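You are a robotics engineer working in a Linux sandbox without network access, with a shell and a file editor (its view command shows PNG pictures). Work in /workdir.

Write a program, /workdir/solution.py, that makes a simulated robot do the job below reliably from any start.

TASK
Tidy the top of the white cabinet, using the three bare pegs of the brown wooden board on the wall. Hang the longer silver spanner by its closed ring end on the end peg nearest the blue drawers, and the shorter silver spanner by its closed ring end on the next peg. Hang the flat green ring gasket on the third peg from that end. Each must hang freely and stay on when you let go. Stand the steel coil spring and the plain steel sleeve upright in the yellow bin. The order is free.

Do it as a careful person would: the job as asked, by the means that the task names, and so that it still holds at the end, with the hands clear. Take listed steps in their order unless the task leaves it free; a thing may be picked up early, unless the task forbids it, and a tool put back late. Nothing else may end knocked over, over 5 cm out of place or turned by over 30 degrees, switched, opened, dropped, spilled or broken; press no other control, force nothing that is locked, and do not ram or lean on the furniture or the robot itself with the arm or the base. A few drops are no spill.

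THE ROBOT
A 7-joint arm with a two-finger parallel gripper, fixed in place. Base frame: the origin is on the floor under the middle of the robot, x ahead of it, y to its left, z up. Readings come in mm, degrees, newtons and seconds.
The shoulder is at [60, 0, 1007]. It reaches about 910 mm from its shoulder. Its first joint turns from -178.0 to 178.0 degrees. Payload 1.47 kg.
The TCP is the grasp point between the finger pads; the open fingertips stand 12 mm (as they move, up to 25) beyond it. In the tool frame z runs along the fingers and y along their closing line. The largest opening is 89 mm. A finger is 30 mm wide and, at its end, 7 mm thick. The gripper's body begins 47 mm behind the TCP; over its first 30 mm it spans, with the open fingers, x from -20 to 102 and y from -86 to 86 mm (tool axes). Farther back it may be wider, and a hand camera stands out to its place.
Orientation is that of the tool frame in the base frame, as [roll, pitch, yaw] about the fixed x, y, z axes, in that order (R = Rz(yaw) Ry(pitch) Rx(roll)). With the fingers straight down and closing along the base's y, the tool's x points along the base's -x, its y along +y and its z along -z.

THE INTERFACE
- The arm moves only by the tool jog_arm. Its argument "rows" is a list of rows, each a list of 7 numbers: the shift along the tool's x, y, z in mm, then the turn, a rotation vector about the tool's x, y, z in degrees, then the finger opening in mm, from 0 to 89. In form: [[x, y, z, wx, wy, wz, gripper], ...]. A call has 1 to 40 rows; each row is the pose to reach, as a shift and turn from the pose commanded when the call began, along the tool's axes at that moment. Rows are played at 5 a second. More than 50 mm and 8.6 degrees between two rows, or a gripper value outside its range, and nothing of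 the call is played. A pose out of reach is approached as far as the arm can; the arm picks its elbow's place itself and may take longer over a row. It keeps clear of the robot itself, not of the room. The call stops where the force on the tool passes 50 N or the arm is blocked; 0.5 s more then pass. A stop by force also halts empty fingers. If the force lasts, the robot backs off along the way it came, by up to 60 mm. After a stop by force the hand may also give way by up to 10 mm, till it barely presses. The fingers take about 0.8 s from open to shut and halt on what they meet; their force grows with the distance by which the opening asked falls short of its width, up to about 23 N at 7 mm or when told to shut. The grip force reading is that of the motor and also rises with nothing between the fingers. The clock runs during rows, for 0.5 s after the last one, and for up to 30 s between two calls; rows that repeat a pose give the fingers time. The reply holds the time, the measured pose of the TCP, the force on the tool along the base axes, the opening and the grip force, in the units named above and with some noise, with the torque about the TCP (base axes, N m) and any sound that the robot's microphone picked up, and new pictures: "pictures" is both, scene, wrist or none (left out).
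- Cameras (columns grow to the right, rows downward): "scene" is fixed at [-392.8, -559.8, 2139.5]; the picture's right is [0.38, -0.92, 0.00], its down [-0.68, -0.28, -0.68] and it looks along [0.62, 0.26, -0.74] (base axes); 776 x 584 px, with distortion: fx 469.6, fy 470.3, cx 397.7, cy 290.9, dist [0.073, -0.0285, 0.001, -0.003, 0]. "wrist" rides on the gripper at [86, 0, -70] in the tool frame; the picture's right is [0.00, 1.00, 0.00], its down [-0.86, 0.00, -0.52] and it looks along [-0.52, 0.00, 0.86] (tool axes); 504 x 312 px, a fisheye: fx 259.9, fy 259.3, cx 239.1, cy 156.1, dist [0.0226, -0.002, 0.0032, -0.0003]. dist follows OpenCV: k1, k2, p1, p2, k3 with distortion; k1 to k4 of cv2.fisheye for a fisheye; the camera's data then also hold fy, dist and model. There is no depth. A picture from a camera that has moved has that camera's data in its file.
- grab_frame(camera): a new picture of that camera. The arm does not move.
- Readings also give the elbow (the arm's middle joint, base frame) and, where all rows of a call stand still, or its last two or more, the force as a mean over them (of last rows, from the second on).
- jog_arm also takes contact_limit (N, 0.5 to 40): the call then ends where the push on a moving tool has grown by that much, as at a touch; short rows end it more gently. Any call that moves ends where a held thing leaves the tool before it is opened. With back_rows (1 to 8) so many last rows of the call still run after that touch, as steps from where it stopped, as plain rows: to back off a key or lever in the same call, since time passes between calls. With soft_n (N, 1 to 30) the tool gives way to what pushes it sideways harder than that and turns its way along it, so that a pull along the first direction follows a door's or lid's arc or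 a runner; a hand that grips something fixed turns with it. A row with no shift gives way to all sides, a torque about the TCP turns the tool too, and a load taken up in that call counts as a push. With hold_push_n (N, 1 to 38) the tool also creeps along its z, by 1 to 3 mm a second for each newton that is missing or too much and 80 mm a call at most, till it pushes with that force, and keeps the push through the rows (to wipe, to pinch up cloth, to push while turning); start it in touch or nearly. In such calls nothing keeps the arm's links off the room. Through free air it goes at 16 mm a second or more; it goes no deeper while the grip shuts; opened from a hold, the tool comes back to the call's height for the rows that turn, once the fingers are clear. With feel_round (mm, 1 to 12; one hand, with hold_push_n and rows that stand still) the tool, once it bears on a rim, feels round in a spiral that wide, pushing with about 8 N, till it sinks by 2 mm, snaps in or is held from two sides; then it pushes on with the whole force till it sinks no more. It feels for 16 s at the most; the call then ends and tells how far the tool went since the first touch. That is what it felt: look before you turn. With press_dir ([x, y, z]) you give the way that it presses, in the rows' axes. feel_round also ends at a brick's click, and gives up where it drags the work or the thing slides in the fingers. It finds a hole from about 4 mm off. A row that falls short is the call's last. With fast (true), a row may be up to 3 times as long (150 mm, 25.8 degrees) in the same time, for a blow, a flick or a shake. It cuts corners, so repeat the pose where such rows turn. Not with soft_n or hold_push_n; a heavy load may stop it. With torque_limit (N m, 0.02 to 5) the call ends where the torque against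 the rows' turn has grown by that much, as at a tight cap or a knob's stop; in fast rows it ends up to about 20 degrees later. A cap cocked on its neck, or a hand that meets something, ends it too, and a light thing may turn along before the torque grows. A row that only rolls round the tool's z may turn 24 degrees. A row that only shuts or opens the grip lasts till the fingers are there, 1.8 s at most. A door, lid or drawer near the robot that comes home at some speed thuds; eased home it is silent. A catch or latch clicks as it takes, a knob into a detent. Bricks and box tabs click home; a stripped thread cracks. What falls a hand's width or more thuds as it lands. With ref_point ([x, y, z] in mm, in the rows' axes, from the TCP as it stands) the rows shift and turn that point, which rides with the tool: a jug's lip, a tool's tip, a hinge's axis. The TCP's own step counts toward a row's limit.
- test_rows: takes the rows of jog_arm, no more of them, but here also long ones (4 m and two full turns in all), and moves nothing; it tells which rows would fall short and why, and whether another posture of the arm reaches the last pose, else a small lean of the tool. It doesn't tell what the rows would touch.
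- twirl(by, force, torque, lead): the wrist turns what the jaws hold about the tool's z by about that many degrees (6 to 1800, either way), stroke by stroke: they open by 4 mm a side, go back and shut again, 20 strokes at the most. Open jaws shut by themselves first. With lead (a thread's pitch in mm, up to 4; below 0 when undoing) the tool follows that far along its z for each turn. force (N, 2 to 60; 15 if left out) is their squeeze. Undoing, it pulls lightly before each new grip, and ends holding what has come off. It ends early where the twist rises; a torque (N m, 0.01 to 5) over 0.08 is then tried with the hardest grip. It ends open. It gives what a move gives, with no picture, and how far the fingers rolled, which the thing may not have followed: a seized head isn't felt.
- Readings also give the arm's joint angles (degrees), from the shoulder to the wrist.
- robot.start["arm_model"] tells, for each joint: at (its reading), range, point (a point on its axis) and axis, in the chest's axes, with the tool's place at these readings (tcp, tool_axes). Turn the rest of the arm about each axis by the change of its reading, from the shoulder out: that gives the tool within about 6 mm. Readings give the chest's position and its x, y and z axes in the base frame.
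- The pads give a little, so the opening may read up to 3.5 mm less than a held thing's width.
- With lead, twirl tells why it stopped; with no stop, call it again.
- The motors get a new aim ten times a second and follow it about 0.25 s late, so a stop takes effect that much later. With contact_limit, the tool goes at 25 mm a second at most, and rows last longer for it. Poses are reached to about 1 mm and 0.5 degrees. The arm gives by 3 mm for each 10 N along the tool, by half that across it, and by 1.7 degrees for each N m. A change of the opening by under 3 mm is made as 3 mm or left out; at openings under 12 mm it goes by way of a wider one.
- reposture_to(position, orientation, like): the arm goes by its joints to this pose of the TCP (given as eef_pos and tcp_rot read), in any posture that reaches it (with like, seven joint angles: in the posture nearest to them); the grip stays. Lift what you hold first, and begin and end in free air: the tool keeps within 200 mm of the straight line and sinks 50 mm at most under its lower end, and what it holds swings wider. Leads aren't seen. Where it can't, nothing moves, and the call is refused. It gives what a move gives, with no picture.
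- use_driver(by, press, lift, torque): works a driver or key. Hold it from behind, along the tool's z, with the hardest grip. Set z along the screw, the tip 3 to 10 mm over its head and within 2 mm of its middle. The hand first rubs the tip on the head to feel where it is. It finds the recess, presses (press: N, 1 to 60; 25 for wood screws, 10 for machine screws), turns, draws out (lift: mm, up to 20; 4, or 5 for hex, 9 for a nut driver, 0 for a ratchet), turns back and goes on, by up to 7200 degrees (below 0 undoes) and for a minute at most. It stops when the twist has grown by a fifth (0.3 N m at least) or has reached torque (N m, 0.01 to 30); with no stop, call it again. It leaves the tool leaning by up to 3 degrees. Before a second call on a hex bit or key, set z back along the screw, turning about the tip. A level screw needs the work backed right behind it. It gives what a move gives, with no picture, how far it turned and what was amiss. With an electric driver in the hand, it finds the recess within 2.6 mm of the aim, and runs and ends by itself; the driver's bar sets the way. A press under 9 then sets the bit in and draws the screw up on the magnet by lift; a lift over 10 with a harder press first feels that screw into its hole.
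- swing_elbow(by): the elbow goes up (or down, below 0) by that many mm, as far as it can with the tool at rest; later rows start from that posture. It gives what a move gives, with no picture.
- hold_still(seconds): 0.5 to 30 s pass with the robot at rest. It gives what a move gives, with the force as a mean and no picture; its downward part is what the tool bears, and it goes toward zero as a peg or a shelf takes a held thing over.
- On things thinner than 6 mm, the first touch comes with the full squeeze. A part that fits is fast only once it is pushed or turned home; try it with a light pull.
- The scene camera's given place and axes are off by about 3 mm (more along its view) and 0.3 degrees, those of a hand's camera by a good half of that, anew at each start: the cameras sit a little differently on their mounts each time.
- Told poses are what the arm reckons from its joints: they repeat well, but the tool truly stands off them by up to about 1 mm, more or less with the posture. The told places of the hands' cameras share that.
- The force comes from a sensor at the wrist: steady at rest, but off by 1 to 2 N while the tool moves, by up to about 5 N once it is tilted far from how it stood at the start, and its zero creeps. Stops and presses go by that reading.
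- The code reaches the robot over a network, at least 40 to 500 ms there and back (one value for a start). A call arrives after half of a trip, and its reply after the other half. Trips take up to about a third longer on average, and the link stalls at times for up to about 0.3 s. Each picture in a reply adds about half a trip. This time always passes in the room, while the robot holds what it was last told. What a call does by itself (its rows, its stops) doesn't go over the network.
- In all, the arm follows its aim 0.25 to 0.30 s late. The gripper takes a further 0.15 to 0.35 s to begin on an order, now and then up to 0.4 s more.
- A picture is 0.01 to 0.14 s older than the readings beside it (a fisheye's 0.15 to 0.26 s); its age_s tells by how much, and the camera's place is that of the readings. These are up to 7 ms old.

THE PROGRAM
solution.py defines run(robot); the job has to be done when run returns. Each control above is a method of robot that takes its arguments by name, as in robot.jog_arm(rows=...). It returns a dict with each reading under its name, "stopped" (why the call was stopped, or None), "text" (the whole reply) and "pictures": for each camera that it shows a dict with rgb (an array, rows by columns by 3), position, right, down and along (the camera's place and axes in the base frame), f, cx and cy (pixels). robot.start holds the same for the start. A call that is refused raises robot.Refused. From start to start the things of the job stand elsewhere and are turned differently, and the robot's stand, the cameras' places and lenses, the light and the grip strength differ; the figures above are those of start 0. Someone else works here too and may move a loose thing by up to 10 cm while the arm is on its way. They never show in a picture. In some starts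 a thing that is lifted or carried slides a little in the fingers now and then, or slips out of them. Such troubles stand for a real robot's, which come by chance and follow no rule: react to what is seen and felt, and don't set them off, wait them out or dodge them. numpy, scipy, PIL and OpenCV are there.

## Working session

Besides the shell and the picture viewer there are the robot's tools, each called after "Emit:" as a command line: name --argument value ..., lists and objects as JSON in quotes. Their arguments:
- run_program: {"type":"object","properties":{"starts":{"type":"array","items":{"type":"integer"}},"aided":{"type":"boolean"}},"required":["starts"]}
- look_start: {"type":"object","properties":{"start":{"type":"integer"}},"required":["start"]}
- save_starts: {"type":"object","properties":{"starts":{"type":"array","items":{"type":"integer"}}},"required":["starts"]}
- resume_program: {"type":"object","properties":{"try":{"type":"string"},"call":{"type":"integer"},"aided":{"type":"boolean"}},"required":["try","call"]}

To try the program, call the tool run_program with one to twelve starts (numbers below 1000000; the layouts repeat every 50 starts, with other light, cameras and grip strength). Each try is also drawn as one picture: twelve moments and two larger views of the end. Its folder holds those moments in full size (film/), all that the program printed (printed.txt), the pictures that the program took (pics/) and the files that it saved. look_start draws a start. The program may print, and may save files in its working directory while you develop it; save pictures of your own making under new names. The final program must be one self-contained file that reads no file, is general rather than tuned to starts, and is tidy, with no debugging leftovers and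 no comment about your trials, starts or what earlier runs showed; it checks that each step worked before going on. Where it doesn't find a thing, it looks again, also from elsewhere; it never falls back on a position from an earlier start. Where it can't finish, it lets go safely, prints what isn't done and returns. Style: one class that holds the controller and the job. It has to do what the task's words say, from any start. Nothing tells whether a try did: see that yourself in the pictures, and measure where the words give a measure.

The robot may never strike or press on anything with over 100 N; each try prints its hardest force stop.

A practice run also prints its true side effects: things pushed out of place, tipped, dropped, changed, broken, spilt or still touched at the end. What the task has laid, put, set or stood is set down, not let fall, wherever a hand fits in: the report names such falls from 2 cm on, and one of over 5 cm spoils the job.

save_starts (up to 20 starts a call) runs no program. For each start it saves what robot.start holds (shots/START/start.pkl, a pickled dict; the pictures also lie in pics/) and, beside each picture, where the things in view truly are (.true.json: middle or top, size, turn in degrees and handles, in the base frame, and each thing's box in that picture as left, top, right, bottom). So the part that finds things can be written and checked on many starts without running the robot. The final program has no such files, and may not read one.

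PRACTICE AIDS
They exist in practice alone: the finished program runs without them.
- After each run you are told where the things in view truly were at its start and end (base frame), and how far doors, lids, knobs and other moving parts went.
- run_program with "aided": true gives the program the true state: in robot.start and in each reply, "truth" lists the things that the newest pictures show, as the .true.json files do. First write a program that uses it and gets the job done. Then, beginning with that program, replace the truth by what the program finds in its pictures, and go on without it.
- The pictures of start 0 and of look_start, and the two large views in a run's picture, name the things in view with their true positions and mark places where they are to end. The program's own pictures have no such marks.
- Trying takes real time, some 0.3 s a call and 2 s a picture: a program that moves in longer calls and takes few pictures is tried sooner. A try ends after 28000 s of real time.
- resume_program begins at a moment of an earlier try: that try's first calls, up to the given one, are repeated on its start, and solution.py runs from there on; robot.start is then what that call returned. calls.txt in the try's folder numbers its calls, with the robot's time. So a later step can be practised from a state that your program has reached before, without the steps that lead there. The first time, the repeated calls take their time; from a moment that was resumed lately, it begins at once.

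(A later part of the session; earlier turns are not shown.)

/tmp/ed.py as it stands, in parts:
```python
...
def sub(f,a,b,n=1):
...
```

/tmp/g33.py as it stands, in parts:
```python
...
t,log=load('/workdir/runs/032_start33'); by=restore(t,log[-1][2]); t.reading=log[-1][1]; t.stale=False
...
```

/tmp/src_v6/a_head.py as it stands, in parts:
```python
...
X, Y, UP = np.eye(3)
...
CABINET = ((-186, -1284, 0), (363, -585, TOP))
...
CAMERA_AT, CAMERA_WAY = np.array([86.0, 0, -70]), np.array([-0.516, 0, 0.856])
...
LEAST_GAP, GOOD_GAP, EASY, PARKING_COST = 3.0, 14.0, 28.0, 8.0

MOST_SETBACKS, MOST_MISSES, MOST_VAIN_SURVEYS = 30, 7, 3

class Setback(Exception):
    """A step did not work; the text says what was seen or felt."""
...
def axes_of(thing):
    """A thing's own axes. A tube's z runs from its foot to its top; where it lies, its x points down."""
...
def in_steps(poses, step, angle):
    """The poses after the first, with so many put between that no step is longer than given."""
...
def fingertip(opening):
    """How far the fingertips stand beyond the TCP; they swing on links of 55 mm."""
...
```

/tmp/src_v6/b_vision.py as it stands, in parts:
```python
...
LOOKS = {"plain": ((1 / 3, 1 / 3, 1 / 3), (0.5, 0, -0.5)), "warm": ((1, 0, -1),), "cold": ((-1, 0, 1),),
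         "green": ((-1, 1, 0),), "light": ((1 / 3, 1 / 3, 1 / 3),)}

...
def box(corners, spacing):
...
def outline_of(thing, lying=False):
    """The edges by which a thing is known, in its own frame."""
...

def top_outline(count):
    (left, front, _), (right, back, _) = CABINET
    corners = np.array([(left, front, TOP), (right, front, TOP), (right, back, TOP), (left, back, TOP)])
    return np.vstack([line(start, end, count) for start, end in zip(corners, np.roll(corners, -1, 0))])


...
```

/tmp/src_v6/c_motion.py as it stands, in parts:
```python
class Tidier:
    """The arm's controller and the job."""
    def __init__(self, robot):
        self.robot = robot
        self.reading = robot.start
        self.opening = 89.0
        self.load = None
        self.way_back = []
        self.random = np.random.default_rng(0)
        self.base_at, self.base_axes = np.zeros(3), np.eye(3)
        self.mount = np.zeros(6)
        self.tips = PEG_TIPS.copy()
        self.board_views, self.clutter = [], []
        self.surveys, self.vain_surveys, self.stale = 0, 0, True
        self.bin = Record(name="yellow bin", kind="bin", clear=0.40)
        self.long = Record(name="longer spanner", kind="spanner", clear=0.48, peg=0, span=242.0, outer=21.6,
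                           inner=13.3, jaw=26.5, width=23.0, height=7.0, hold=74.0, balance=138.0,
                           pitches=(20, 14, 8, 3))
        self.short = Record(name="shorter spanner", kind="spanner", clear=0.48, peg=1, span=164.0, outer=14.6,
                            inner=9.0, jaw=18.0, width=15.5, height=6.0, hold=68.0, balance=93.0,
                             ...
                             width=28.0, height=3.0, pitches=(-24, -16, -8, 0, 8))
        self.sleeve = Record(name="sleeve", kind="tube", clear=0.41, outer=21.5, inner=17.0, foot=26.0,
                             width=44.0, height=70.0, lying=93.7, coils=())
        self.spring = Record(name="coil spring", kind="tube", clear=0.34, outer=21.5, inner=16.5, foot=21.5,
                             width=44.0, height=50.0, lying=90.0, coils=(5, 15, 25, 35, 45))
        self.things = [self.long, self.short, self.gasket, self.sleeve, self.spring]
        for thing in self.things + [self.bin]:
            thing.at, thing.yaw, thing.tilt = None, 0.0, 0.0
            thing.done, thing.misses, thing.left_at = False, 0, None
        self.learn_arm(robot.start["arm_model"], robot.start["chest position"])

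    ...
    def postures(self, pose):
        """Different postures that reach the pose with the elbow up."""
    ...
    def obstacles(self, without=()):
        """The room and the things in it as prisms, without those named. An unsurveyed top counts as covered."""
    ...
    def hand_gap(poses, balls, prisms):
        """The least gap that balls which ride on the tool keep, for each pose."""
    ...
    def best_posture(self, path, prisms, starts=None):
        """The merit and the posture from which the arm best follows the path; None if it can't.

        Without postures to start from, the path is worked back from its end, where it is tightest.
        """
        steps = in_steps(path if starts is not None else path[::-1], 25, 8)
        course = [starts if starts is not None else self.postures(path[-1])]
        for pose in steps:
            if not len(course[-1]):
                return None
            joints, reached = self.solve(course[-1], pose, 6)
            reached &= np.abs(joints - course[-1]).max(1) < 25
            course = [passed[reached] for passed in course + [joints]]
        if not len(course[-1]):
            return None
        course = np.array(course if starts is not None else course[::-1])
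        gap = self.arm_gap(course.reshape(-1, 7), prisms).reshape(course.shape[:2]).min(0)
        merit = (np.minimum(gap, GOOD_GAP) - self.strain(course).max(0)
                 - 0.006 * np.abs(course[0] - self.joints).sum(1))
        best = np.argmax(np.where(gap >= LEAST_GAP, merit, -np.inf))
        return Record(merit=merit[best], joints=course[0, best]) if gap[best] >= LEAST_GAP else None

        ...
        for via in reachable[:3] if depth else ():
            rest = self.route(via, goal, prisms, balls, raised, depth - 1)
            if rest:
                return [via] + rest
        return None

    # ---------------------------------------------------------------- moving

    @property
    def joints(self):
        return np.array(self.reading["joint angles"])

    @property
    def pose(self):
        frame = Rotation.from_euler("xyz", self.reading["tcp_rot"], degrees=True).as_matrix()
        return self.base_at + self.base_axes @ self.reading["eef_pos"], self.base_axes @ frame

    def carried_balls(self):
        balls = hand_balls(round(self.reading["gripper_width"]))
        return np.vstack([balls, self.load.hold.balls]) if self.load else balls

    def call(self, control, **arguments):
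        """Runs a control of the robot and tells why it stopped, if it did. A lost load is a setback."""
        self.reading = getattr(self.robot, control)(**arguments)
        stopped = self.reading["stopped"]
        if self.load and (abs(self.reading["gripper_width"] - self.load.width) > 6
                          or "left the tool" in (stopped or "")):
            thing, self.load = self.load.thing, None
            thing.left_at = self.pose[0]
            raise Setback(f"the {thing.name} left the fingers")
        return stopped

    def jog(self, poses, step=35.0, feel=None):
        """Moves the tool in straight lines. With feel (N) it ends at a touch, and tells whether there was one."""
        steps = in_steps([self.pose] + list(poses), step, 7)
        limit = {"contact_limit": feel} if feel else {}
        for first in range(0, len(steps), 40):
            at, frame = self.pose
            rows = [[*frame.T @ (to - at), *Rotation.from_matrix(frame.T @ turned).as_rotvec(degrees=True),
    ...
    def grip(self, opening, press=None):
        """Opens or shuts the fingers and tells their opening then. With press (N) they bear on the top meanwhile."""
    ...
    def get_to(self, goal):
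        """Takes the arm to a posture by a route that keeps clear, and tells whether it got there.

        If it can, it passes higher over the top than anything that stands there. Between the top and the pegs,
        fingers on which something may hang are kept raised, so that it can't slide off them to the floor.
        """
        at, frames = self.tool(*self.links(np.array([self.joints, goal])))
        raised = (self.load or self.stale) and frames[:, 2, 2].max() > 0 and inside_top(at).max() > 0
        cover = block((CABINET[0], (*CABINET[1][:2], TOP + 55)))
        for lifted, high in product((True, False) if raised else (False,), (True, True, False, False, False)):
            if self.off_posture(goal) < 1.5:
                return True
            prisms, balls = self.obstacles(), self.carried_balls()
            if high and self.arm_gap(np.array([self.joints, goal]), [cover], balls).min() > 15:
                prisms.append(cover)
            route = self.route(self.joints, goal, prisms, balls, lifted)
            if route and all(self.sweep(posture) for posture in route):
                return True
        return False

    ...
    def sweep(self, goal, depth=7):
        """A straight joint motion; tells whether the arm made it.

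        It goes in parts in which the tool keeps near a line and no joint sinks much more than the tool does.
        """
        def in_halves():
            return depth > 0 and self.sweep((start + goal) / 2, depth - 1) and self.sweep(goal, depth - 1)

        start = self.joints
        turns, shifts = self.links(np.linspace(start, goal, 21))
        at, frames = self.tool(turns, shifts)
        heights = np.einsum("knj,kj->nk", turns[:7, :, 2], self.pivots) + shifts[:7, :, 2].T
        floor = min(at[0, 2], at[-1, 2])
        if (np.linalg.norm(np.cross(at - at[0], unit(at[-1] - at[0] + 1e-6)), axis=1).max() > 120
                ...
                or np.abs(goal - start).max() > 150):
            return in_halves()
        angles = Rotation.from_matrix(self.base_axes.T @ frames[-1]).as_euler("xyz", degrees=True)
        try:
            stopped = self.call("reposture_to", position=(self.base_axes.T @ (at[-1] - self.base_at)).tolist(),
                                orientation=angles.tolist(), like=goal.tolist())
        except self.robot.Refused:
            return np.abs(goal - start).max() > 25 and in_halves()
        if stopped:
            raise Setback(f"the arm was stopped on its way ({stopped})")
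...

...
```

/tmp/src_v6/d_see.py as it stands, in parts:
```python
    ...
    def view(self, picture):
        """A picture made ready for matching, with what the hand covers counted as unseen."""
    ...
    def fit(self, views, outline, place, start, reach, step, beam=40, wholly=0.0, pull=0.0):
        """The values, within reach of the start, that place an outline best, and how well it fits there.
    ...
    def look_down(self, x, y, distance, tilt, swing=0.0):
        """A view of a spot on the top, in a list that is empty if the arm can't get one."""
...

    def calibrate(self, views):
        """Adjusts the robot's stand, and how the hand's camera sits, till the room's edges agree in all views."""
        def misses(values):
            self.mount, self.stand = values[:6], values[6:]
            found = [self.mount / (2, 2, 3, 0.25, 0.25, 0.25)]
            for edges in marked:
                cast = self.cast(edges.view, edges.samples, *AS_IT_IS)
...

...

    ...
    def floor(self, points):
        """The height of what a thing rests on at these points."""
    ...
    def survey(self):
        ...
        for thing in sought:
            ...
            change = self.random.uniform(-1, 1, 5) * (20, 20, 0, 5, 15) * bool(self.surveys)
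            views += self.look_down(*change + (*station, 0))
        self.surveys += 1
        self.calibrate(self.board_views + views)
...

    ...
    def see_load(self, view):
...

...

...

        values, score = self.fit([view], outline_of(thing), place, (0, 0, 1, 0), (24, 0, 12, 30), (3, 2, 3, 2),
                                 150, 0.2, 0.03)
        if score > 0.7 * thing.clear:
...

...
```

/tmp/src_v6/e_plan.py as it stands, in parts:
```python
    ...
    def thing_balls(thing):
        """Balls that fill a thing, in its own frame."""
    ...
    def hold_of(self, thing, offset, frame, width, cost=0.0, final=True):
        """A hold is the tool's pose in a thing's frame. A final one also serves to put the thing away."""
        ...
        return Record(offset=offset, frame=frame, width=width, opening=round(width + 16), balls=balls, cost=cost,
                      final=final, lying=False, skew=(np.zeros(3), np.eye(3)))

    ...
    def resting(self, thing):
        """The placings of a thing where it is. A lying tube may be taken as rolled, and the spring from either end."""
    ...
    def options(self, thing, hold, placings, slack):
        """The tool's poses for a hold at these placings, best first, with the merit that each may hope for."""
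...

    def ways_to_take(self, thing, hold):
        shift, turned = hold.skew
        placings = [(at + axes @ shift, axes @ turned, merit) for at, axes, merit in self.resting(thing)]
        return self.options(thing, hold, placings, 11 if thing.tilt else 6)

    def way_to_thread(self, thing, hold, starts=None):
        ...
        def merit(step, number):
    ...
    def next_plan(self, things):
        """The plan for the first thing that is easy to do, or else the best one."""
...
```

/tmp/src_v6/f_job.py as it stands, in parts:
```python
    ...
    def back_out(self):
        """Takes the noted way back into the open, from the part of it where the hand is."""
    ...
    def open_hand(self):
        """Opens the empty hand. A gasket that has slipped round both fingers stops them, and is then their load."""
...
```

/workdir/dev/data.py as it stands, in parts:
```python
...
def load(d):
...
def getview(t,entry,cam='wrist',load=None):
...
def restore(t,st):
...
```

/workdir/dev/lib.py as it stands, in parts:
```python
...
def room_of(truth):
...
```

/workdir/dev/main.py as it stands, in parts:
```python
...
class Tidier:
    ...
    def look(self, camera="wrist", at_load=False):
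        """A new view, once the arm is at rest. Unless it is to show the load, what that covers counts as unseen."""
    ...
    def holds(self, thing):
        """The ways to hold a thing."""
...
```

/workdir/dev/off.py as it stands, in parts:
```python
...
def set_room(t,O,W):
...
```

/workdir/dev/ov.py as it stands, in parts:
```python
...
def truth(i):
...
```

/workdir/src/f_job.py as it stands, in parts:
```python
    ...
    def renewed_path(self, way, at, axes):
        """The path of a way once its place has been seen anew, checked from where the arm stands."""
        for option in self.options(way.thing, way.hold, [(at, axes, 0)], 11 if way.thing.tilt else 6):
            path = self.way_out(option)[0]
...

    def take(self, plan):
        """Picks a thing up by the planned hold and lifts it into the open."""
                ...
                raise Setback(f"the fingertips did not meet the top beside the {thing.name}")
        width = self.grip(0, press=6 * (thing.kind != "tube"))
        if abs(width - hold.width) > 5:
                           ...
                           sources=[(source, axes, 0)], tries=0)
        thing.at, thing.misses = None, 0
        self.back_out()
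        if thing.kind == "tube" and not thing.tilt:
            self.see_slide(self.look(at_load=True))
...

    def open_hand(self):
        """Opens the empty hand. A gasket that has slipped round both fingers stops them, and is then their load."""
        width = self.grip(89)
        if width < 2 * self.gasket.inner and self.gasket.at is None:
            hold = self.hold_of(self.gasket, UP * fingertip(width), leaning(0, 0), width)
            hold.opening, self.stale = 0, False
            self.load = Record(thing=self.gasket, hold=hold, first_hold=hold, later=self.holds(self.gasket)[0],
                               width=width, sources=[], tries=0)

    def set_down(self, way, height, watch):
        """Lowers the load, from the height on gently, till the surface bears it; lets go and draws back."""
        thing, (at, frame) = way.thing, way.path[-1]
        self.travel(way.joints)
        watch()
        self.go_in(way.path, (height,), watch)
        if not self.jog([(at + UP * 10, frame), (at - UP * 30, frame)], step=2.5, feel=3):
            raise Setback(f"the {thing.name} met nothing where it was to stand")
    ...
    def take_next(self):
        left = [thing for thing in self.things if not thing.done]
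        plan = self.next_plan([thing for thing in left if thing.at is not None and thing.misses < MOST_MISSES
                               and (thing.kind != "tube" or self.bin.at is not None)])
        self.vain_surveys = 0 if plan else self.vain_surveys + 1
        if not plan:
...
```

```bash
cd /workdir && cat /tmp/ed.py && cat > /tmp/p1.py <<'E'
exec(open('/tmp/ed.py').read())
sub('a_head.py','''MOST_SETBACKS, MOST_MISSES''','''# The jaws are asked for so much less than a thing's width. That is their full force, yet they don't snap shut
# on a thing that slips, which would flick it away.
SQUEEZE = 7.5

# How far a thing that has slipped but is still caught in the fingers may dangle beyond them.
DANGLE = 90.0

MOST_SETBACKS, MOST_MISSES''')
sub('b_vision.py','''"light": ((1 / 3, 1 / 3, 1 / 3),)}''','''"light": ((1 / 3, 1 / 3, 1 / 3),), "dark": ((-1 / 3, -1 / 3, -1 / 3),)}''')
sub('b_vision.py','''def top_outline(count):''','''def finger_outline(opening):
    """The edges of the two fingers' ends, in the tool frame."""
    tip = fingertip(opening) - 1
    rim = np.vstack([box(((-14.5, side - 3.6, tip - 10), (14.5, side + 3.6, tip)), 1.5)
                     for side in (-opening / 2 - 4.1, opening / 2 + 4.1)])
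    return [("dark", rim[rim[:, 0, 2] > tip - 9.9])]


def top_outline(count):''')
sub('c_motion.py','''        self.load = None
        self.way_back = []
''','''        self.load, self.lost = None, None
        self.way_back = []
''')
sub('c_motion.py','''        self.mount = np.zeros(6)
''','''        self.mount, self.asides = np.zeros(6), []
''')
sub('c_motion.py','thing.done, thing.misses, thing.left_at = False, 0, None','thing.done, thing.takes, thing.misses, thing.left_at = False, 0, 0, None')
sub('c_motion.py','''        return Record(merit=merit[best], joints=course[0, best]) if gap[best] >= LEAST_GAP else None''',
'''        if gap[best] < LEAST_GAP:
            return None
        return Record(merit=merit[best], joints=course[0, best], last=course[-1, best])''')
sub('c_motion.py','''        stopped = self.reading["stopped"]
        if self.load and (abs(self.reading["gripper_width"] - self.load.width) > 6
                          or "left the tool" in (stopped or "")):
            thing, self.load = self.load.thing, None
            thing.left_at = self.pose[0]
            raise Setback(f"the {thing.name} left the fingers")
''','''        stopped, width = self.reading["stopped"], self.reading["gripper_width"]
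        if self.load and (abs(width - self.load.width) > 6 or abs(width - self.opening) < 1
                          or "left the tool" in (stopped or "")):
            self.lost, self.load = self.load, None
            self.lost.thing.left_at = self.pose[0]
            raise Setback(f"the {self.lost.thing.name} left the fingers")
''')
sub('c_motion.py','''        fingers on which something may hang are kept raised, so that it can't slide off them to the floor.''','''        fingers with a load are kept raised, so that it can't slide off them to the floor.''')
sub('c_motion.py','raised = (self.load or self.stale) and frames','raised = self.load and frames')
sub('c_motion.py','''        It goes in parts in which the tool keeps near a line and no joint sinks much more than the tool does.
''','''        It goes in parts in which the tool keeps near a line and no joint sinks much more than the tool does.
        A load is carried slowly along the same course, in parts in which the arm keeps near its postures.
''')
sub('c_motion.py','''            return in_halves()
        angles =''','''            return in_halves()
        length, poses = np.linalg.norm(np.diff(at, axis=0), axis=1).sum(), list(zip(at, frames))[4::4]
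        if self.load and length > 40:
            followed = length < 350 and self.best_posture([self.pose] + poses, self.obstacles(), start[None])
            if not followed or np.abs(followed.last - goal).max() > 15:
                return in_halves()
            self.jog(poses, step=25)
        angles =''')
sub('d_see.py','''    def calibrate(self, views):
        """Adjusts the robot's stand, and how the hand's camera sits, till the room's edges agree in all views."""
        def misses(values):
            self.mount, self.stand = values[:6], values[6:]
            found = [self.mount / (2, 2, 3, 0.25, 0.25, 0.25)]
''','''    @property
    def aside(self):
        """How far the hand's camera is taken to look past the fingers' midst, to the right."""
        return self.mount[0] + np.linalg.norm(CAMERA_AT) * np.radians(self.mount[4])

    def see_fingers(self, view):
        """Notes how far the hand's camera truly looks past the fingers' midst, if they are seen clearly."""
        def place(values):
            return at + values @ frame.T, np.broadcast_to(frame, (len(values), 3, 3))

        (at, frame), bare = self.pose, Record(**{**vars(view), "depth": np.full_like(view.depth, np.inf)})
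        shift, score = self.fit([bare], finger_outline(self.reading["gripper_width"]), place, (0, 0, 0), 8, (2, 2, 2))
        if score > 0.3:
            self.asides.append(self.aside - shift[1])

    def calibrate(self, views):
        """Adjusts the robot's stand, and how the hand's camera sits, till the room's edges and the fingers agree."""
        def misses(values):
            self.mount, self.stand = values[:6], values[6:]
            found = [self.mount / (2, 2, 3, 0.25, 0.25, 0.25)]
            if self.asides:
                found.append([(self.aside - np.median(self.asides)) / 0.1])
''')
sub('d_see.py','''            views += self.look_down(*change + (*station, 0))
''','''            for view in self.look_down(*change + (*station, 0)):
                views.append(view)
                if len(self.asides) < 5 and not self.load:
                    self.see_fingers(view)
''')
sub('d_see.py','''        values, score = self.fit([view], outline_of(thing), place, (0, 0, 1, 0), (24, 0, 12, 30), (3, 2, 3, 2),
                                 150, 0.2, 0.03)''','''        reach = (24, 2 * (self.load.tries > 1), 12, 30)
        values, score = self.fit([view], outline_of(thing), place, (0, 0, 1, 0), reach, (3, 2, 3, 2), 150, 0.2, 0.03)''')
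sub('e_plan.py','final=final, lying=False, skew=','final=final, lying=False, dangle=0.0, skew=')
sub('e_plan.py','''    def ways_to_take(self, thing, hold):
        shift, turned = hold.skew
        placings = [(at + axes @ shift, axes @ turned, merit) for at, axes, merit in self.resting(thing)]
        return self.options(thing, hold, placings, 11 if thing.tilt else 6)
''','''    def slack_of(self, thing):
        """By how much a resting thing counts as thinner, so that what it lies close to doesn't bar taking it."""
        gap = self.hand_gap([(thing.at, axes_of(thing))], self.thing_balls(thing), self.obstacles([thing.name, "top"]))
        return max(11 if thing.tilt else 6, LEAST_GAP + 3 - gap[0])

    def ways_to_take(self, thing, hold):
        shift, turned = hold.skew
        placings = [(at + axes @ shift, axes @ turned, merit) for at, axes, merit in self.resting(thing)]
        return self.options(thing, hold, placings, self.slack_of(thing))
''')
sub('f_job.py','[(at, axes, 0)], 11 if way.thing.tilt else 6):','[(at, axes, 0)], self.slack_of(way.thing)):')
sub('f_job.py','''    def take(self, plan):''','''    def keep_inward(self):
        """Bends the way back, if there is room, so that a load from near an edge is lifted well over the top."""
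        at, (low, high), prisms = self.pose[0], np.array(CABINET), self.obstacles(["top"])
        inward = np.clip(at, low + 120, high - (0, 120, 0)) - at
        for part in (1, 0.5) if inward[:2].any() else ():
            way = [(point + inward * (part, part, 0) * np.clip((point[2] - at[2] - 10) / 40, 0, 1), frame)
                   for point, frame in self.way_back[::-1]]
            steps = in_steps([self.pose] + way, 15, 8)
            gap = self.hand_gap(steps, self.carried_balls(), prisms)
            if gap.min() > min(GOOD_GAP, gap[0] - 1) and self.best_posture(way, prisms, self.joints[None]):
                self.way_back = steps[::-1]
                return

    def take(self, plan):''')
sub('f_job.py','width = self.grip(0, press=','width = self.grip(hold.width - SQUEEZE, press=')
sub('f_job.py','''        thing.at, thing.misses = None, 0
        self.back_out()
''','''        thing.at, thing.takes, thing.misses = None, thing.takes + 1, 0
        self.keep_inward()
        self.back_out()
''')
a=open('src/f_job.py').read(); i=a.index('    def open_hand'); j=a.index('    def set_down')
a=a[:i]+'''    def open_hand(self):
        """Opens the hand. What has slipped may still hang on a finger, or round both; it is then the load again."""
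        lost, self.lost = self.lost, None
        caught = lost and self.grip(0) > 1.2
        if caught or self.grip(89) < 2 * self.gasket.inner and lost:
            thing, width, first = lost.thing, self.reading["gripper_width"], lost.first_hold
            hold = self.hold_of(thing, first.offset * (1, 0, 1) + UP * DANGLE, first.frame, width)
            hold.balls[:, 3] += 20
            hold.opening, hold.dangle, self.stale = first.opening * caught, DANGLE, False
            self.load = Record(thing=thing, hold=hold, first_hold=first, later=lost.later or first, width=width,
                               sources=[], tries=0)

'''+a[j:]
open('src/f_job.py','w').write(a)
sub('f_job.py','''        if not self.jog([(at + UP * 10, frame), (at - UP * 30, frame)], step=2.5, feel=3):''','''        if not self.jog([(at + UP * 10, frame), (at - UP * (30 + way.hold.dangle), frame)], step=2.5, feel=3):''')
sub('f_job.py','''        left = [thing for thing in self.things if not thing.done]
        plan = self.next_plan([thing for thing in left if thing.at is not None and thing.misses < MOST_MISSES
                               and (thing.kind != "tube" or self.bin.at is not None)])
''','''        """Takes up the next thing. One that has been taken up several times in vain has to wait for the others."""
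        left = [thing for thing in self.things if not thing.done]
        ready = [thing for thing in left if thing.at is not None and thing.misses < MOST_MISSES
                 and (thing.kind != "tube" or self.bin.at is not None)]
        plan = (self.next_plan([thing for thing in ready if thing.takes < 3])
                or self.next_plan([thing for thing in ready if thing.takes >= 3]))
''')
E
python /tmp/p1.py && python dev/off.py && python /tmp/g33.py | tail -5
cat > /tmp/c2.py <<'E'
import sys; sys.path.insert(0,'/workdir/dev')
from data import *
np.set_printoptions(precision=2,suppress=True)
cal=pickle.load(open('/tmp/cal.pkl','rb')); E=[]
for name in list(cal):
    keep,last,ys=cal[name]; t=Tidier(Record(start=keep[0][1])); restore(t,last); old=t.stand,t.mount.copy()
    set_room(t,*room_of(keep[0][1]['truth'])); true=t.stand; restore(t,last); t.mount=np.zeros(6)
    V=[]
    for e in keep:
        if 'wrist' in e[1].get('pictures',{}) and ('look_at_pegs' in e[0] or 'survey>look_down' in e[0]) and len(V)<7:
            v=getview(t,e); V.append(v)
            if 'look_down' in e[0]: t.see_fingers(v)
    t.calibrate(V); E.append(np.r_[old[0]-true,t.stand-true,old[1],t.mount])
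    if name[-2:] in('32','71','23','52'): print(name,np.array(t.asides),old[1],t.mount,old[0]-true,t.stand-true)
E=np.array(E); print(E.mean(0),E.std(0),sep='\n')
E
python /tmp/c2.py
```

```text
import re
def sub(f,a,b,n=1):
    p='/workdir/src/'+f; s=open(p).read()
    assert s.count(a)>=1,(f,a)
    assert n==0 or s.count(a)==n,(f,a,s.count(a))
    open(p,'w').write(s.replace(a,b))
with [2, 3, 3, 2, 3, 5, 2, 3, 5, 1, 4, 5, 1, 4, 5, 1, 4, 5, 1, 5, 5, 2, 5, 5, 2, 5, 5]
(np.float64(22.213828970129626), False)
without [11, 11, 11, 11, 11, 11, 11, 11, 11, 11, 11, 11, 11, 11, 11, 11, 11, 11, 11, 11, 11, 11, 11, 11, 11, 11, 11]
(np.float64(35.74581332317777), False)
[]
021_start23 [0.5  0.   0.25 0.   0.25] [ 1.61  0.61 -2.4   0.09  0.05 -0.09] [ 0.08  0.37 -2.17  0.09  0.1  -0.17] [-0.59  1.02 -0.06] [-0.49  1.28 -0.16]
022_start23 [0.25 0.25 0.   0.5  0.25] [ 1.71  0.63 -2.53  0.11  0.03 -0.08] [ 0.11  0.36 -2.26  0.11  0.09 -0.15] [-0.79  1.13 -0.08] [-0.62  1.34 -0.17]
022_start71 [1.5  1.5  1.5  1.5  1.75] [-0.16  1.24 -3.6  -0.    0.14  0.2 ] [ 1.77  1.96 -4.68 -0.03 -0.14 -0.12] [ 5.26 -4.91  0.51] [ 0.13 -0.39 -0.03]
030_start52 [-1.75 -1.5  -1.75 -2.   -1.75] [-1.86  3.88 -2.66 -0.14  0.18 -0.26] [-2.11  3.87 -2.65 -0.14  0.19 -0.27] [-1.1   1.49 -0.11] [-1.08  1.52 -0.12]
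032_start32 [1.25 1.   1.25 1.25 1.5 ] [-1.43 -0.24  0.25  0.15  0.04  0.05] [ 1.37  0.07 -0.82  0.11 -0.07  0.06] [ 4.12 -2.07  0.18] [ 3.03 -1.29  0.26]
[-0.32 -0.01 -0.02 -0.44  0.21 -0.06  0.82  0.34 -0.39  0.09 -0.05 -0.03  0.47  0.29 -0.37  0.09 -0.04 -0.06]
[1.36 1.2  0.13 0.85 0.87 0.11 1.06 1.01 1.84 0.11 0.11 0.12 1.09 1.02 1.89 0.11 0.1  0.11]
```

```bash
cd /workdir && grep -n -E "PLAN|see_load" runs/032_start39/calls.log | cut -c1-150 | head -20; cat dev/showlog.py | head -8; python - <<'E'
import json
json.dump({'run':'032_start39','k':118,'limit':900,'setup':'''g=s.gasket; h=[h for h in s.holds(g) if h.final and (h.offset@h.frame)[1]<0][0]; print(h.offset@h.frame)
s.opening=20.5; s.load=Record(thing=g,hold=h,first_hold=h,later=None,width=25.2,sources=[],tries=0); s.spring.done=s.sleeve.done=False; s.things=[s.long,s.short,s.gasket]; s.grip(20.5)'''},open('/workdir/dev/scen.json','w'))
E
cat > solution.py <<'E'
import sys; sys.path.insert(0,'/workdir/dev')
from scen import run
E
```

```text
27:PLAN longer spanner tilt 0  cost 0 merit 33 
45:   fit take>see_load 0.52 [1.7 1.  3.1 0.8]
55:   fit hang>aim_at_peg>see_load 0.47 [-1.9  0.4  1.2  0.1]
58:   fit hang>aim_at_peg>see_load 0.45 [-2.2 -0.2  1.  -0.8]
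67:PLAN shorter spanner tilt 0  cost 0 merit 36 
89:   fit take>see_load 0.60 [ 1.1  1.1  1.  -0.2]
97:   fit hang>aim_at_peg>see_load 0.54 [-1.9 -0.1 -1.8 -0.9]
100:   fit hang>aim_at_peg>see_load 0.48 [-4.7  0.2 -0.7 -0.9]
109:PLAN ring gasket tilt 0  cost 0 merit 39 
132:   fit take>see_load 0.57 [-2.8  1.4  2.9 -0.6]
139:   fit hang>aim_at_peg>see_load 0.54 [-1.9  1.5  1.8  0.5]
142:   fit hang>aim_at_peg>see_load 0.54 [-1.3  1.1  1.6  0.8]
151:PLAN coil spring tilt 35  cost 4 merit 31 
187:PLAN sleeve tilt 50  cost 9 merit 27 
import sys,pickle,cv2; sys.path.insert(0,'/workdir/dev')
from mont import mont
import glob
def L(run):
    run=str(run); a,*b=run.split('_')
    return pickle.load(open(glob.glob(f'/workdir/runs/{int(a):03d}_start{b[0] if b else "*"}')[0]+'/log.pkl','rb'))
if __name__=='__main__':
    log=L(sys.argv[1]); lo,hi=int(sys.argv[2]),int(sys.argv[3]); pat=sys.argv[4] if len(sys.argv)>4 else ''
```

Emit:
resume_program --try "031_start39" --call 120 --aided true

```text
start 39: the program crashed; ended at 219 s after 0 calls; force stops 0; side effects: hung gasket is still touched; picture: runs/037_start39/film.png
truly, at the start (base frame, mm): twenty-two millimeter ring spanner middle [543.0, 11.0, 903.0], turned 0.0 degrees; seal ring board sixth peg top [525.0, 594.0, 1404.0], turned -90.0 degrees; fourteen millimeter ring spanner middle [528.0, -129.0, 903.0], turned 3.0 degrees; seal ring board fifth peg top [395.0, 594.0, 1404.0], turned -90.0 degrees; ring gasket middle [479.0, -255.0, 901.0], turned -173.0 degrees; seal ring board fourth peg top [265.0, 594.0, 1404.0], turned -90.0 degrees; seal spring middle [754.0, -288.0, 925.0], turned 102.0 degrees; yellow parts bin middle [587.0, -449.0, 935.0], turned -52.0 degrees; sleeve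 for shrinking middle [807.0, -9.0, 935.0], turned 92.0 degrees; o-ring drawer bank number thirty-one drawer middle [733.0, 88.0, 1251.0], slid to 0.0 (shut 0.0, open 158.0); o-ring drawer bank number twenty-five drawer middle [733.0, 88.0, 1346.0], slid to 0.0 (shut 0.0, open 158.0); o-ring drawer bank number thirty-two drawer middle [733.0, -67.0, 1251.0], slid to 0.0 (shut 0.0, open 158.0); o-ring drawer bank number twenty-six drawer middle [733.0, -67.0, 1346.0], slid to 0.0 (shut 0.0, open 158.0); o-ring drawer bank number nineteen drawer middle [733.0, 88.0, 1441.0], slid to 0.0 (shut 0.0, open 158.0); o-ring drawer bank number twenty drawer middle [733.0, -67.0, 1441.0], slid to 0.0 (shut 0.0, open 158.0); o-ring drawer bank number thirteen drawer middle [733.0, 88.0, 1536.0], slid to 0.0 (shut 0.0, open 158.0)
truly, at the end (base frame, mm): twenty-two millimeter ring spanner middle [525.0, 593.0, 1266.0], turned 0.0 degrees; seal ring board sixth peg top [525.0, 594.0, 1404.0], turned -90.0 degrees; fourteen millimeter ring spanner middle [395.0, 597.0, 1311.0], turned 179.0 degrees; seal ring board fifth peg top [395.0, 594.0, 1404.0], turned -90.0 degrees; ring gasket middle [518.0, -88.0, 1301.0], turned 108.0 degrees; seal ring board fourth peg top [265.0, 594.0, 1404.0], turned -90.0 degrees; seal spring middle [754.0, -288.0, 925.0], turned 102.0 degrees; yellow parts bin middle [587.0, -449.0, 935.0], turned -52.0 degrees; sleeve for shrinking middle [807.0, -9.0, 935.0], turned 92.0 degrees; o-ring drawer bank number twenty-six drawer middle [733.0, -67.0, 1346.0], slid to 0.0 (shut 0.0, open 158.0); o-ring drawer bank number thirty-two drawer middle [733.0, -67.0, 1251.0], slid to 0.0 (shut 0.0, open 158.0); o-ring drawer bank number twenty drawer middle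 [733.0, -67.0, 1441.0], slid to 0.0 (shut 0.0, open 158.0); o-ring drawer bank number twenty-seven drawer middle [733.0, -222.0, 1346.0], slid to 0.0 (shut 0.0, open 158.0); o-ring drawer bank number thirty-three drawer middle [733.0, -222.0, 1251.0], slid to 0.0 (shut 0.0, open 158.0); o-ring drawer bank number twenty-five drawer middle [733.0, 88.0, 1346.0], slid to 0.0 (shut 0.0, open 158.0); o-ring drawer bank number twenty-one drawer middle [733.0, -222.0, 1441.0], slid to 0.0 (shut 0.0, open 158.0)
truly, parts that move: o-ring drawer bank number thirty-one drawer slides from 0 (shut) to 158 (open) mm: 0 at the start, 0 to 0 on the way, 0 at the end; o-ring drawer bank number twenty-five drawer slides from 0 (shut) to 158 (open) mm: 0 at the start, 0 to 0 on the way, 0 at the end; o-ring drawer bank number thirty-two drawer slides from 0 (shut) to 158 (open) mm: 0 at the start, 0 to 0 on the way, 0 at the end; o-ring drawer bank number twenty-six drawer slides from 0 (shut) to 158 (open) mm: 0 at the start, 0 to 0 on the way, 0 at the end; o-ring drawer bank number nineteen drawer slides from 0 (shut) to 158 (open) mm: 0 at the start, 0 to 0 on the way, 0 at the end; o-ring drawer bank number twenty drawer slides from 0 (shut) to 158 (open) mm: 0 at the start, 0 to 0 on the way, 0 at the end; o-ring drawer bank number thirteen drawer slides from 0 (shut) to 158 (open) mm: 0 at the start, 0 to 0 on the way, 0 at the end; o-ring drawer bank number twenty-seven drawer slides from 0 (shut) to 158 (open) mm: 0 at the start, 0 to 0 on the way, 0 at the end
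Traceback (most recent call last):
  File "/workdir/dev/scen.py", line 30, in run
    cfg=json.load(open('/workdir/dev/scen.json')); log=L(cfg['run'])
                                                       ~^^^^^^^^^^^^
  File "/workdir/dev/showlog.py", line 6, in L
    return pickle.load(open(glob.glob(f'/workdir/runs/{int(a):03d}_start{b[0] if b else "*"}')[0]+'/log.pkl','rb'))
                            ~~~~~~~~~~~~~~~~~~~~~~~~~~~~~~~~~~~~~~~~~~~~~~~~~~~~~~~~~~~~~~~~~~^^^
IndexError: list index out of range
```

```bash
cd /workdir && sed -i 's/032_start39/32_39/' dev/scen.json && cat dev/scen.json | cut -c1-60
```

```text
{"run": "32_39", "k": 118, "limit": 900, "setup": "g=s.gaske
```

Emit:
resume_program --try "031_start39" --call 120 --aided true

```text
start 39: the program ran to its end; ended at 253 s after 22 calls; force stops 0; side effects: none; picture: runs/038_start39/film.png
truly, at the start (base frame, mm): twenty-two millimeter ring spanner middle [543.0, 11.0, 903.0], turned 0.0 degrees; seal ring board sixth peg top [525.0, 594.0, 1404.0], turned -90.0 degrees; fourteen millimeter ring spanner middle [528.0, -129.0, 903.0], turned 3.0 degrees; seal ring board fifth peg top [395.0, 594.0, 1404.0], turned -90.0 degrees; ring gasket middle [479.0, -255.0, 901.0], turned -173.0 degrees; seal ring board fourth peg top [265.0, 594.0, 1404.0], turned -90.0 degrees; seal spring middle [754.0, -288.0, 925.0], turned 102.0 degrees; yellow parts bin middle [587.0, -449.0, 935.0], turned -52.0 degrees; sleeve for shrinking middle [807.0, -9.0, 935.0], turned 92.0 degrees; o-ring drawer bank number thirty-one drawer middle [733.0, 88.0, 1251.0], slid to 0.0 (shut 0.0, open 158.0); o-ring drawer bank number twenty-five drawer middle [733.0, 88.0, 1346.0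], slid to 0.0 (shut 0.0, open 158.0); o-ring drawer bank number thirty-two drawer middle [733.0, -67.0, 1251.0], slid to 0.0 (shut 0.0, open 158.0); o-ring drawer bank number twenty-six drawer middle [733.0, -67.0, 1346.0], slid to 0.0 (shut 0.0, open 158.0); o-ring drawer bank number nineteen drawer middle [733.0, 88.0, 1441.0], slid to 0.0 (shut 0.0, open 158.0); o-ring drawer bank number twenty drawer middle [733.0, -67.0, 1441.0], slid to 0.0 (shut 0.0, open 158.0); o-ring drawer bank number thirteen drawer middle [733.0, 88.0, 1536.0], slid to 0.0 (shut 0.0, open 158.0)
truly, at the end (base frame, mm): twenty-two millimeter ring spanner middle [525.0, 593.0, 1266.0], turned 0.0 degrees; seal ring board sixth peg top [525.0, 594.0, 1404.0], turned -90.0 degrees; fourteen millimeter ring spanner middle [395.0, 597.0, 1311.0], turned 179.0 degrees; seal ring board fifth peg top [395.0, 594.0, 1404.0], turned -90.0 degrees; ring gasket middle [264.0, 591.0, 1370.0], turned -169.0 degrees; seal ring board fourth peg top [265.0, 594.0, 1404.0], turned -90.0 degrees; seal spring middle [754.0, -288.0, 925.0], turned 102.0 degrees; yellow parts bin middle [587.0, -449.0, 935.0], turned -52.0 degrees; sleeve for shrinking middle [807.0, -9.0, 935.0], turned 92.0 degrees; o-ring middle [135.0, 595.0, 1379.0], turned -180.0 degrees; o-ring middle [135.0, 611.0, 1379.0], turned 180.0 degrees; o-ring middle [5.0, 595.0, 1379.0], turned -180.0 degrees; o-ring middle [5.0, 611.0, 1379.0], turned 180.0 degrees; o-ring middle [-125.0, 595.0, 1379.0], turned -180.0 degrees; o-ring middle [-125.0, 611.0, 1379.0], turned 180.0 degrees
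truly, parts that move: o-ring drawer bank number thirty-one drawer slides from 0 (shut) to 158 (open) mm: 0 at the start, 0 to 0 on the way, 0 at the end; o-ring drawer bank number twenty-five drawer slides from 0 (shut) to 158 (open) mm: 0 at the start, 0 to 0 on the way, 0 at the end; o-ring drawer bank number thirty-two drawer slides from 0 (shut) to 158 (open) mm: 0 at the start, 0 to 0 on the way, 0 at the end; o-ring drawer bank number twenty-six drawer slides from 0 (shut) to 158 (open) mm: 0 at the start, 0 to 0 on the way, 0 at the end; o-ring drawer bank number nineteen drawer slides from 0 (shut) to 158 (open) mm: 0 at the start, 0 to 0 on the way, 0 at the end; o-ring drawer bank number twenty drawer slides from 0 (shut) to 158 (open) mm: 0 at the start, 0 to 0 on the way, 0 at the end; o-ring drawer bank number thirteen drawer slides from 0 (shut) to 158 (open) mm: 0 at the start, 0 to 0 on the way, 0 at the end; o-ring drawer bank number twenty-seven drawer slides from 0 (shut) to 158 (open) mm: 0 at the start, 0 to 0 on the way, 0 at the end
[  0.  -41.  -23.4]
STAGED [2]
True [23]
```

```bash
cd /workdir && cut -c1-190 runs/038_start39/calls.log
```

```text
1 grip jog 4 t 220.2 at [ -51.1 -723.3 1321.4] q [ 14 -42 -40 136 100  60 -70] F [2.7, 3.8, 0.9] w 25.2   real 1.3
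SAY STAGED
2 hang>travel>get_to>sweep>in_halves>sweep>jog jog 15 t 224.0 at [ -75.7 -417.  1401.3] q [ 26 -36 -10 129 120  52 -97] F [2.2, 3.9, 0.8] w 25.2   real 3.4
3 hang>travel>get_to>sweep>in_halves>sweep rep 0 t 225.0 at [ -75.3 -416.  1401. ] q [ 26 -35 -10 129 121  52 -98] F [2.0, 3.8, 0.7] w 25.2   real 0.8
4 hang>travel>get_to>sweep>in_halves>sweep>in_halves>sweep>jog jog 10 t 227.7 at [-163.6 -266.3 1409.2] q [  30  -32    6  126  130   48 -110] F [1.8, 3.6, 0.8] w 25.2   real 2.6
5 hang>travel>get_to>sweep>in_halves>sweep>in_halves>sweep rep 0 t 228.7 at [-164.4 -266.  1409.9] q [  30  -32    6  126  131   49 -111] F [1.8, 3.4, 0.8] w 25.2   real 0.8
6 hang>travel>get_to>sweep>in_halves>sweep>in_halves>sweep>jog jog 10 t 231.7 at [-300.5 -148.3 1399.3] q [  34  -30   22  122  140   46 -122] F [1.7, 3.3, 0.9] w 25.2   real 3.3
7 hang>travel>get_to>sweep>in_halves>sweep>in_halves>sweep rep 0 t 232.6 at [-301.  -147.7 1398.6] q [  34  -30   23  122  141   46 -123] F [1.4, 3.3, 0.6] w 25.2   real 0.9
9 hang>aim_at_peg>look ['wrist']
   fit hang>aim_at_peg>see_load 0.54 [-2.2  1.5  2.5  0. ]
10 hang>settle>jog jog 1 t 235.1 at [-302.  -140.9 1401. ] q [  34  -29   24  121  141   45 -123] F [1.5, 3.3, 0.7] w 25.2   real 1.0
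11 hang>settle>jog jog 1 t 236.0 at [-303.4 -140.5 1399.6] q [  34  -29   24  121  141   45 -124] F [1.2, 3.4, 0.6] w 25.2   real 0.9
13 hang>aim_at_peg>look ['wrist']
   fit hang>aim_at_peg>see_load 0.54 [-2.2  1.8  3.1  0.4]
   fit hang>aim_at_peg>see_tip 0.43 [-260.   -85.1 1416.1]
14 hang>settle>jog jog 1 t 238.5 at [-302.4 -130.  1400.1] q [  33  -27   25  119  143   44 -125] F [1.4, 3.3, 0.9] w 25.2   real 1.1
15 hang>jog jog 20 t 243.2 at [-303.4  -64.7 1386. ] q [  34  -15   33  103  114   26 -105] F [1.2, 2.8, 0.5] w 25.2   real 4.5
16 hang>shift>jog jog 19 t 246.1 at [-302.2  -65.3 1369.6] q [  33  -15   33  105  118   27 -109] F [2.0, 2.7, 1.3] w 25.2 stopped in row 11: the force on the tool changed by as much as was 
17 hang>grip jog 4 t 248.5 at [-303.3  -64.8 1369.7] q [  33  -15   33  105  118   27 -109] F [1.2, 2.9, 0.9] w 44.4   real 1.6
18 hang>shift>jog jog 6 t 250.4 at [-302.9 -174.7 1369.7] q [ 36 -36  19 124 111  39 -98] F [1.1, 3.0, 0.9] w 44.4   real 1.2
20 hang>confirm>look ['wrist']
   fit hang>confirm>seen_done 0.46 [-48.1   1.    3.   -1.9]
22 confirm>look ['wrist']
   fit confirm>seen_done 0.47 [-43.8  -0.8   0.2   0.2]
   fit confirm>seen_done 0.49 [-40.2  -0.3   1.2   0.4]
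   fit confirm>seen_done 0.45 [-48.4   1.1   3.2  -1.6]
SAY True
```

```bash
cd /workdir && python - <<'E'
import json
c=json.load(open('/workdir/dev/scen.json'))
c['setup']+='''
F=s.pose[1]; p0=s.pose[0]; p1=s.base_at+s.base_axes@np.array([437.4, 256.4, 1398.2]); G=s.base_axes@Rotation.from_euler('xyz',[-36.5, -56.8, -72.7],degrees=True).as_matrix()
try: s.jog([(p1,G),(p0+(p1-p0)*1.25,G)],step=25)
except Setback as e: print(e); s.stale=True; s.look(); print(s.truth.get('gasket',{}).get('centre'),s.reading['eef_pos'],s.reading['gripper_width'])
'''
json.dump(c,open('/workdir/dev/scen.json','w'))
E
```

```text
(no output)
```

Emit:
resume_program --try "031_start39" --call 120 --aided true

```text
start 39: the program ran to its end; ended at 249 s after 18 calls; force stops 0; side effects: none; picture: runs/039_start39/film.png
truly, at the start (base frame, mm): twenty-two millimeter ring spanner middle [543.0, 11.0, 903.0], turned 0.0 degrees; seal ring board sixth peg top [525.0, 594.0, 1404.0], turned -90.0 degrees; fourteen millimeter ring spanner middle [528.0, -129.0, 903.0], turned 3.0 degrees; seal ring board fifth peg top [395.0, 594.0, 1404.0], turned -90.0 degrees; ring gasket middle [479.0, -255.0, 901.0], turned -173.0 degrees; seal ring board fourth peg top [265.0, 594.0, 1404.0], turned -90.0 degrees; seal spring middle [754.0, -288.0, 925.0], turned 102.0 degrees; yellow parts bin middle [587.0, -449.0, 935.0], turned -52.0 degrees; sleeve for shrinking middle [807.0, -9.0, 935.0], turned 92.0 degrees; o-ring drawer bank number thirty-one drawer middle [733.0, 88.0, 1251.0], slid to 0.0 (shut 0.0, open 158.0); o-ring drawer bank number twenty-five drawer middle [733.0, 88.0, 1346.0], slid to 0.0 (shut 0.0, open 158.0); o-ring drawer bank number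 thirty-two drawer middle [733.0, -67.0, 1251.0], slid to 0.0 (shut 0.0, open 158.0); o-ring drawer bank number twenty-six drawer middle [733.0, -67.0, 1346.0], slid to 0.0 (shut 0.0, open 158.0); o-ring drawer bank number nineteen drawer middle [733.0, 88.0, 1441.0], slid to 0.0 (shut 0.0, open 158.0); o-ring drawer bank number twenty drawer middle [733.0, -67.0, 1441.0], slid to 0.0 (shut 0.0, open 158.0); o-ring drawer bank number thirteen drawer middle [733.0, 88.0, 1536.0], slid to 0.0 (shut 0.0, open 158.0)
truly, at the end (base frame, mm): twenty-two millimeter ring spanner middle [525.0, 593.0, 1266.0], turned 0.0 degrees; seal ring board sixth peg top [525.0, 594.0, 1404.0], turned -90.0 degrees; fourteen millimeter ring spanner middle [395.0, 597.0, 1311.0], turned 179.0 degrees; seal ring board fifth peg top [395.0, 594.0, 1404.0], turned -90.0 degrees; ring gasket middle [264.0, 592.0, 1370.0], turned -156.0 degrees; seal ring board fourth peg top [265.0, 594.0, 1404.0], turned -90.0 degrees; seal spring middle [754.0, -288.0, 925.0], turned 102.0 degrees; yellow parts bin middle [587.0, -449.0, 935.0], turned -52.0 degrees; sleeve for shrinking middle [807.0, -9.0, 935.0], turned 92.0 degrees; o-ring middle [135.0, 595.0, 1379.0], turned -180.0 degrees; o-ring middle [135.0, 611.0, 1379.0], turned 180.0 degrees; o-ring middle [5.0, 595.0, 1379.0], turned -180.0 degrees; o-ring middle [5.0, 611.0, 1379.0], turned 180.0 degrees; o-ring middle [-125.0, 595.0, 1379.0], turned -180.0 degrees; o-ring middle [-125.0, 611.0, 1379.0], turned 180.0 degrees
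truly, parts that move: o-ring drawer bank number thirty-one drawer slides from 0 (shut) to 158 (open) mm: 0 at the start, 0 to 0 on the way, 0 at the end; o-ring drawer bank number twenty-five drawer slides from 0 (shut) to 158 (open) mm: 0 at the start, 0 to 0 on the way, 0 at the end; o-ring drawer bank number thirty-two drawer slides from 0 (shut) to 158 (open) mm: 0 at the start, 0 to 0 on the way, 0 at the end; o-ring drawer bank number twenty-six drawer slides from 0 (shut) to 158 (open) mm: 0 at the start, 0 to 0 on the way, 0 at the end; o-ring drawer bank number nineteen drawer slides from 0 (shut) to 158 (open) mm: 0 at the start, 0 to 0 on the way, 0 at the end; o-ring drawer bank number twenty drawer slides from 0 (shut) to 158 (open) mm: 0 at the start, 0 to 0 on the way, 0 at the end; o-ring drawer bank number thirteen drawer slides from 0 (shut) to 158 (open) mm: 0 at the start, 0 to 0 on the way, 0 at the end; o-ring drawer bank number twenty-seven drawer slides from 0 (shut) to 158 (open) mm: 0 at the start, 0 to 0 on the way, 0 at the end
[  0.  -41.  -23.4]
STAGED [3]
True [19]
```

```bash
cd /workdir && tail -9 runs/036_start39/calls.txt; python - <<'E'
import json
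c=json.load(open('/workdir/dev/scen.json'))
c['setup']='''g=s.gasket; h=[h for h in s.holds(g) if h.final and (h.offset@h.frame)[1]<0][0]
s.opening=22; s.lost=Record(thing=g,hold=h,first_hold=h,later=None,width=25.2,sources=[],tries=0); s.stale=True; s.things=[s.long,s.short,s.gasket]; s.things+=[s.sleeve,s.spring]; s.asides=[]'''
json.dump(c,open('/workdir/dev/scen.json','w'))
E
```

```text
120 218.7 s reposture_to
121 220.2 s jog_arm
122 224.8 s jog_arm
123 224.9 s grab_frame
124 225.2 s grab_frame
125 226.5 s hold_still
126 226.7 s grab_frame
127 226.9 s grab_frame
128 228.2 s hold_still
```

Emit:
resume_program --try "036_start39" --call 122 --aided true

```text
start 39: the program ran to its end; ended at 626 s after 211 calls; force stops 0; side effects: none; picture: runs/040_start39/film.png
truly, at the start (base frame, mm): twenty-two millimeter ring spanner middle [543.0, 11.0, 903.0], turned 0.0 degrees; seal ring board sixth peg top [525.0, 594.0, 1404.0], turned -90.0 degrees; fourteen millimeter ring spanner middle [528.0, -129.0, 903.0], turned 3.0 degrees; seal ring board fifth peg top [395.0, 594.0, 1404.0], turned -90.0 degrees; ring gasket middle [479.0, -255.0, 901.0], turned -173.0 degrees; seal ring board fourth peg top [265.0, 594.0, 1404.0], turned -90.0 degrees; seal spring middle [754.0, -288.0, 925.0], turned 102.0 degrees; yellow parts bin middle [587.0, -449.0, 935.0], turned -52.0 degrees; sleeve for shrinking middle [807.0, -9.0, 935.0], turned 92.0 degrees; o-ring drawer bank number thirty-one drawer middle [733.0, 88.0, 1251.0], slid to 0.0 (shut 0.0, open 158.0); o-ring drawer bank number twenty-five drawer middle [733.0, 88.0, 1346.0], slid to 0.0 (shut 0.0, open 158.0); o-ring drawer bank number thirty-two drawer middle [733.0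, -67.0, 1251.0], slid to 0.0 (shut 0.0, open 158.0); o-ring drawer bank number twenty-six drawer middle [733.0, -67.0, 1346.0], slid to 0.0 (shut 0.0, open 158.0); o-ring drawer bank number nineteen drawer middle [733.0, 88.0, 1441.0], slid to 0.0 (shut 0.0, open 158.0); o-ring drawer bank number twenty drawer middle [733.0, -67.0, 1441.0], slid to 0.0 (shut 0.0, open 158.0); o-ring drawer bank number thirteen drawer middle [733.0, 88.0, 1536.0], slid to 0.0 (shut 0.0, open 158.0)
truly, at the end (base frame, mm): twenty-two millimeter ring spanner middle [525.0, 593.0, 1266.0], turned 0.0 degrees; seal ring board sixth peg top [525.0, 594.0, 1404.0], turned -90.0 degrees; fourteen millimeter ring spanner middle [395.0, 597.0, 1311.0], turned 179.0 degrees; seal ring board fifth peg top [395.0, 594.0, 1404.0], turned -90.0 degrees; ring gasket middle [265.0, 592.0, 1374.0], turned -1.0 degrees; seal ring board fourth peg top [265.0, 594.0, 1404.0], turned -90.0 degrees; seal spring middle [578.0, -488.0, 929.0], turned 97.0 degrees; yellow parts bin middle [587.0, -449.0, 935.0], turned -52.0 degrees; sleeve for shrinking middle [609.0, -431.0, 939.0], turned 37.0 degrees; o-ring middle [135.0, 595.0, 1379.0], turned -180.0 degrees; o-ring middle [135.0, 611.0, 1379.0], turned 180.0 degrees; o-ring middle [5.0, 595.0, 1379.0], turned -180.0 degrees; o-ring middle [5.0, 611.0, 1379.0], turned 180.0 degrees
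truly, parts that move: o-ring drawer bank number thirty-one drawer slides from 0 (shut) to 158 (open) mm: 0 at the start, 0 to 0 on the way, 0 at the end; o-ring drawer bank number twenty-five drawer slides from 0 (shut) to 158 (open) mm: 0 at the start, 0 to 0 on the way, 0 at the end; o-ring drawer bank number thirty-two drawer slides from 0 (shut) to 158 (open) mm: 0 at the start, 0 to 0 on the way, 0 at the end; o-ring drawer bank number twenty-six drawer slides from 0 (shut) to 158 (open) mm: 0 at the start, 0 to 0 on the way, 0 at the end; o-ring drawer bank number nineteen drawer slides from 0 (shut) to 158 (open) mm: 0 at the start, 0 to 0 on the way, 0 at the end; o-ring drawer bank number twenty drawer slides from 0 (shut) to 158 (open) mm: 0 at the start, 0 to 0 on the way, 0 at the end; o-ring drawer bank number thirteen drawer slides from 0 (shut) to 158 (open) mm: 0 at the start, 0 to 0 on the way, 0 at the end; o-ring drawer bank number twenty-seven drawer slides from 0 (shut) to 158 (open) mm: 0 at the start, 0 to 0 on the way, 0 at the end
STAGED [1]
Setback: the ring gasket left the fingers. [8]
Setback: the coil spring left the fingers. [88]
Setback: the sleeve left the fingers. [149]
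True [212]
```

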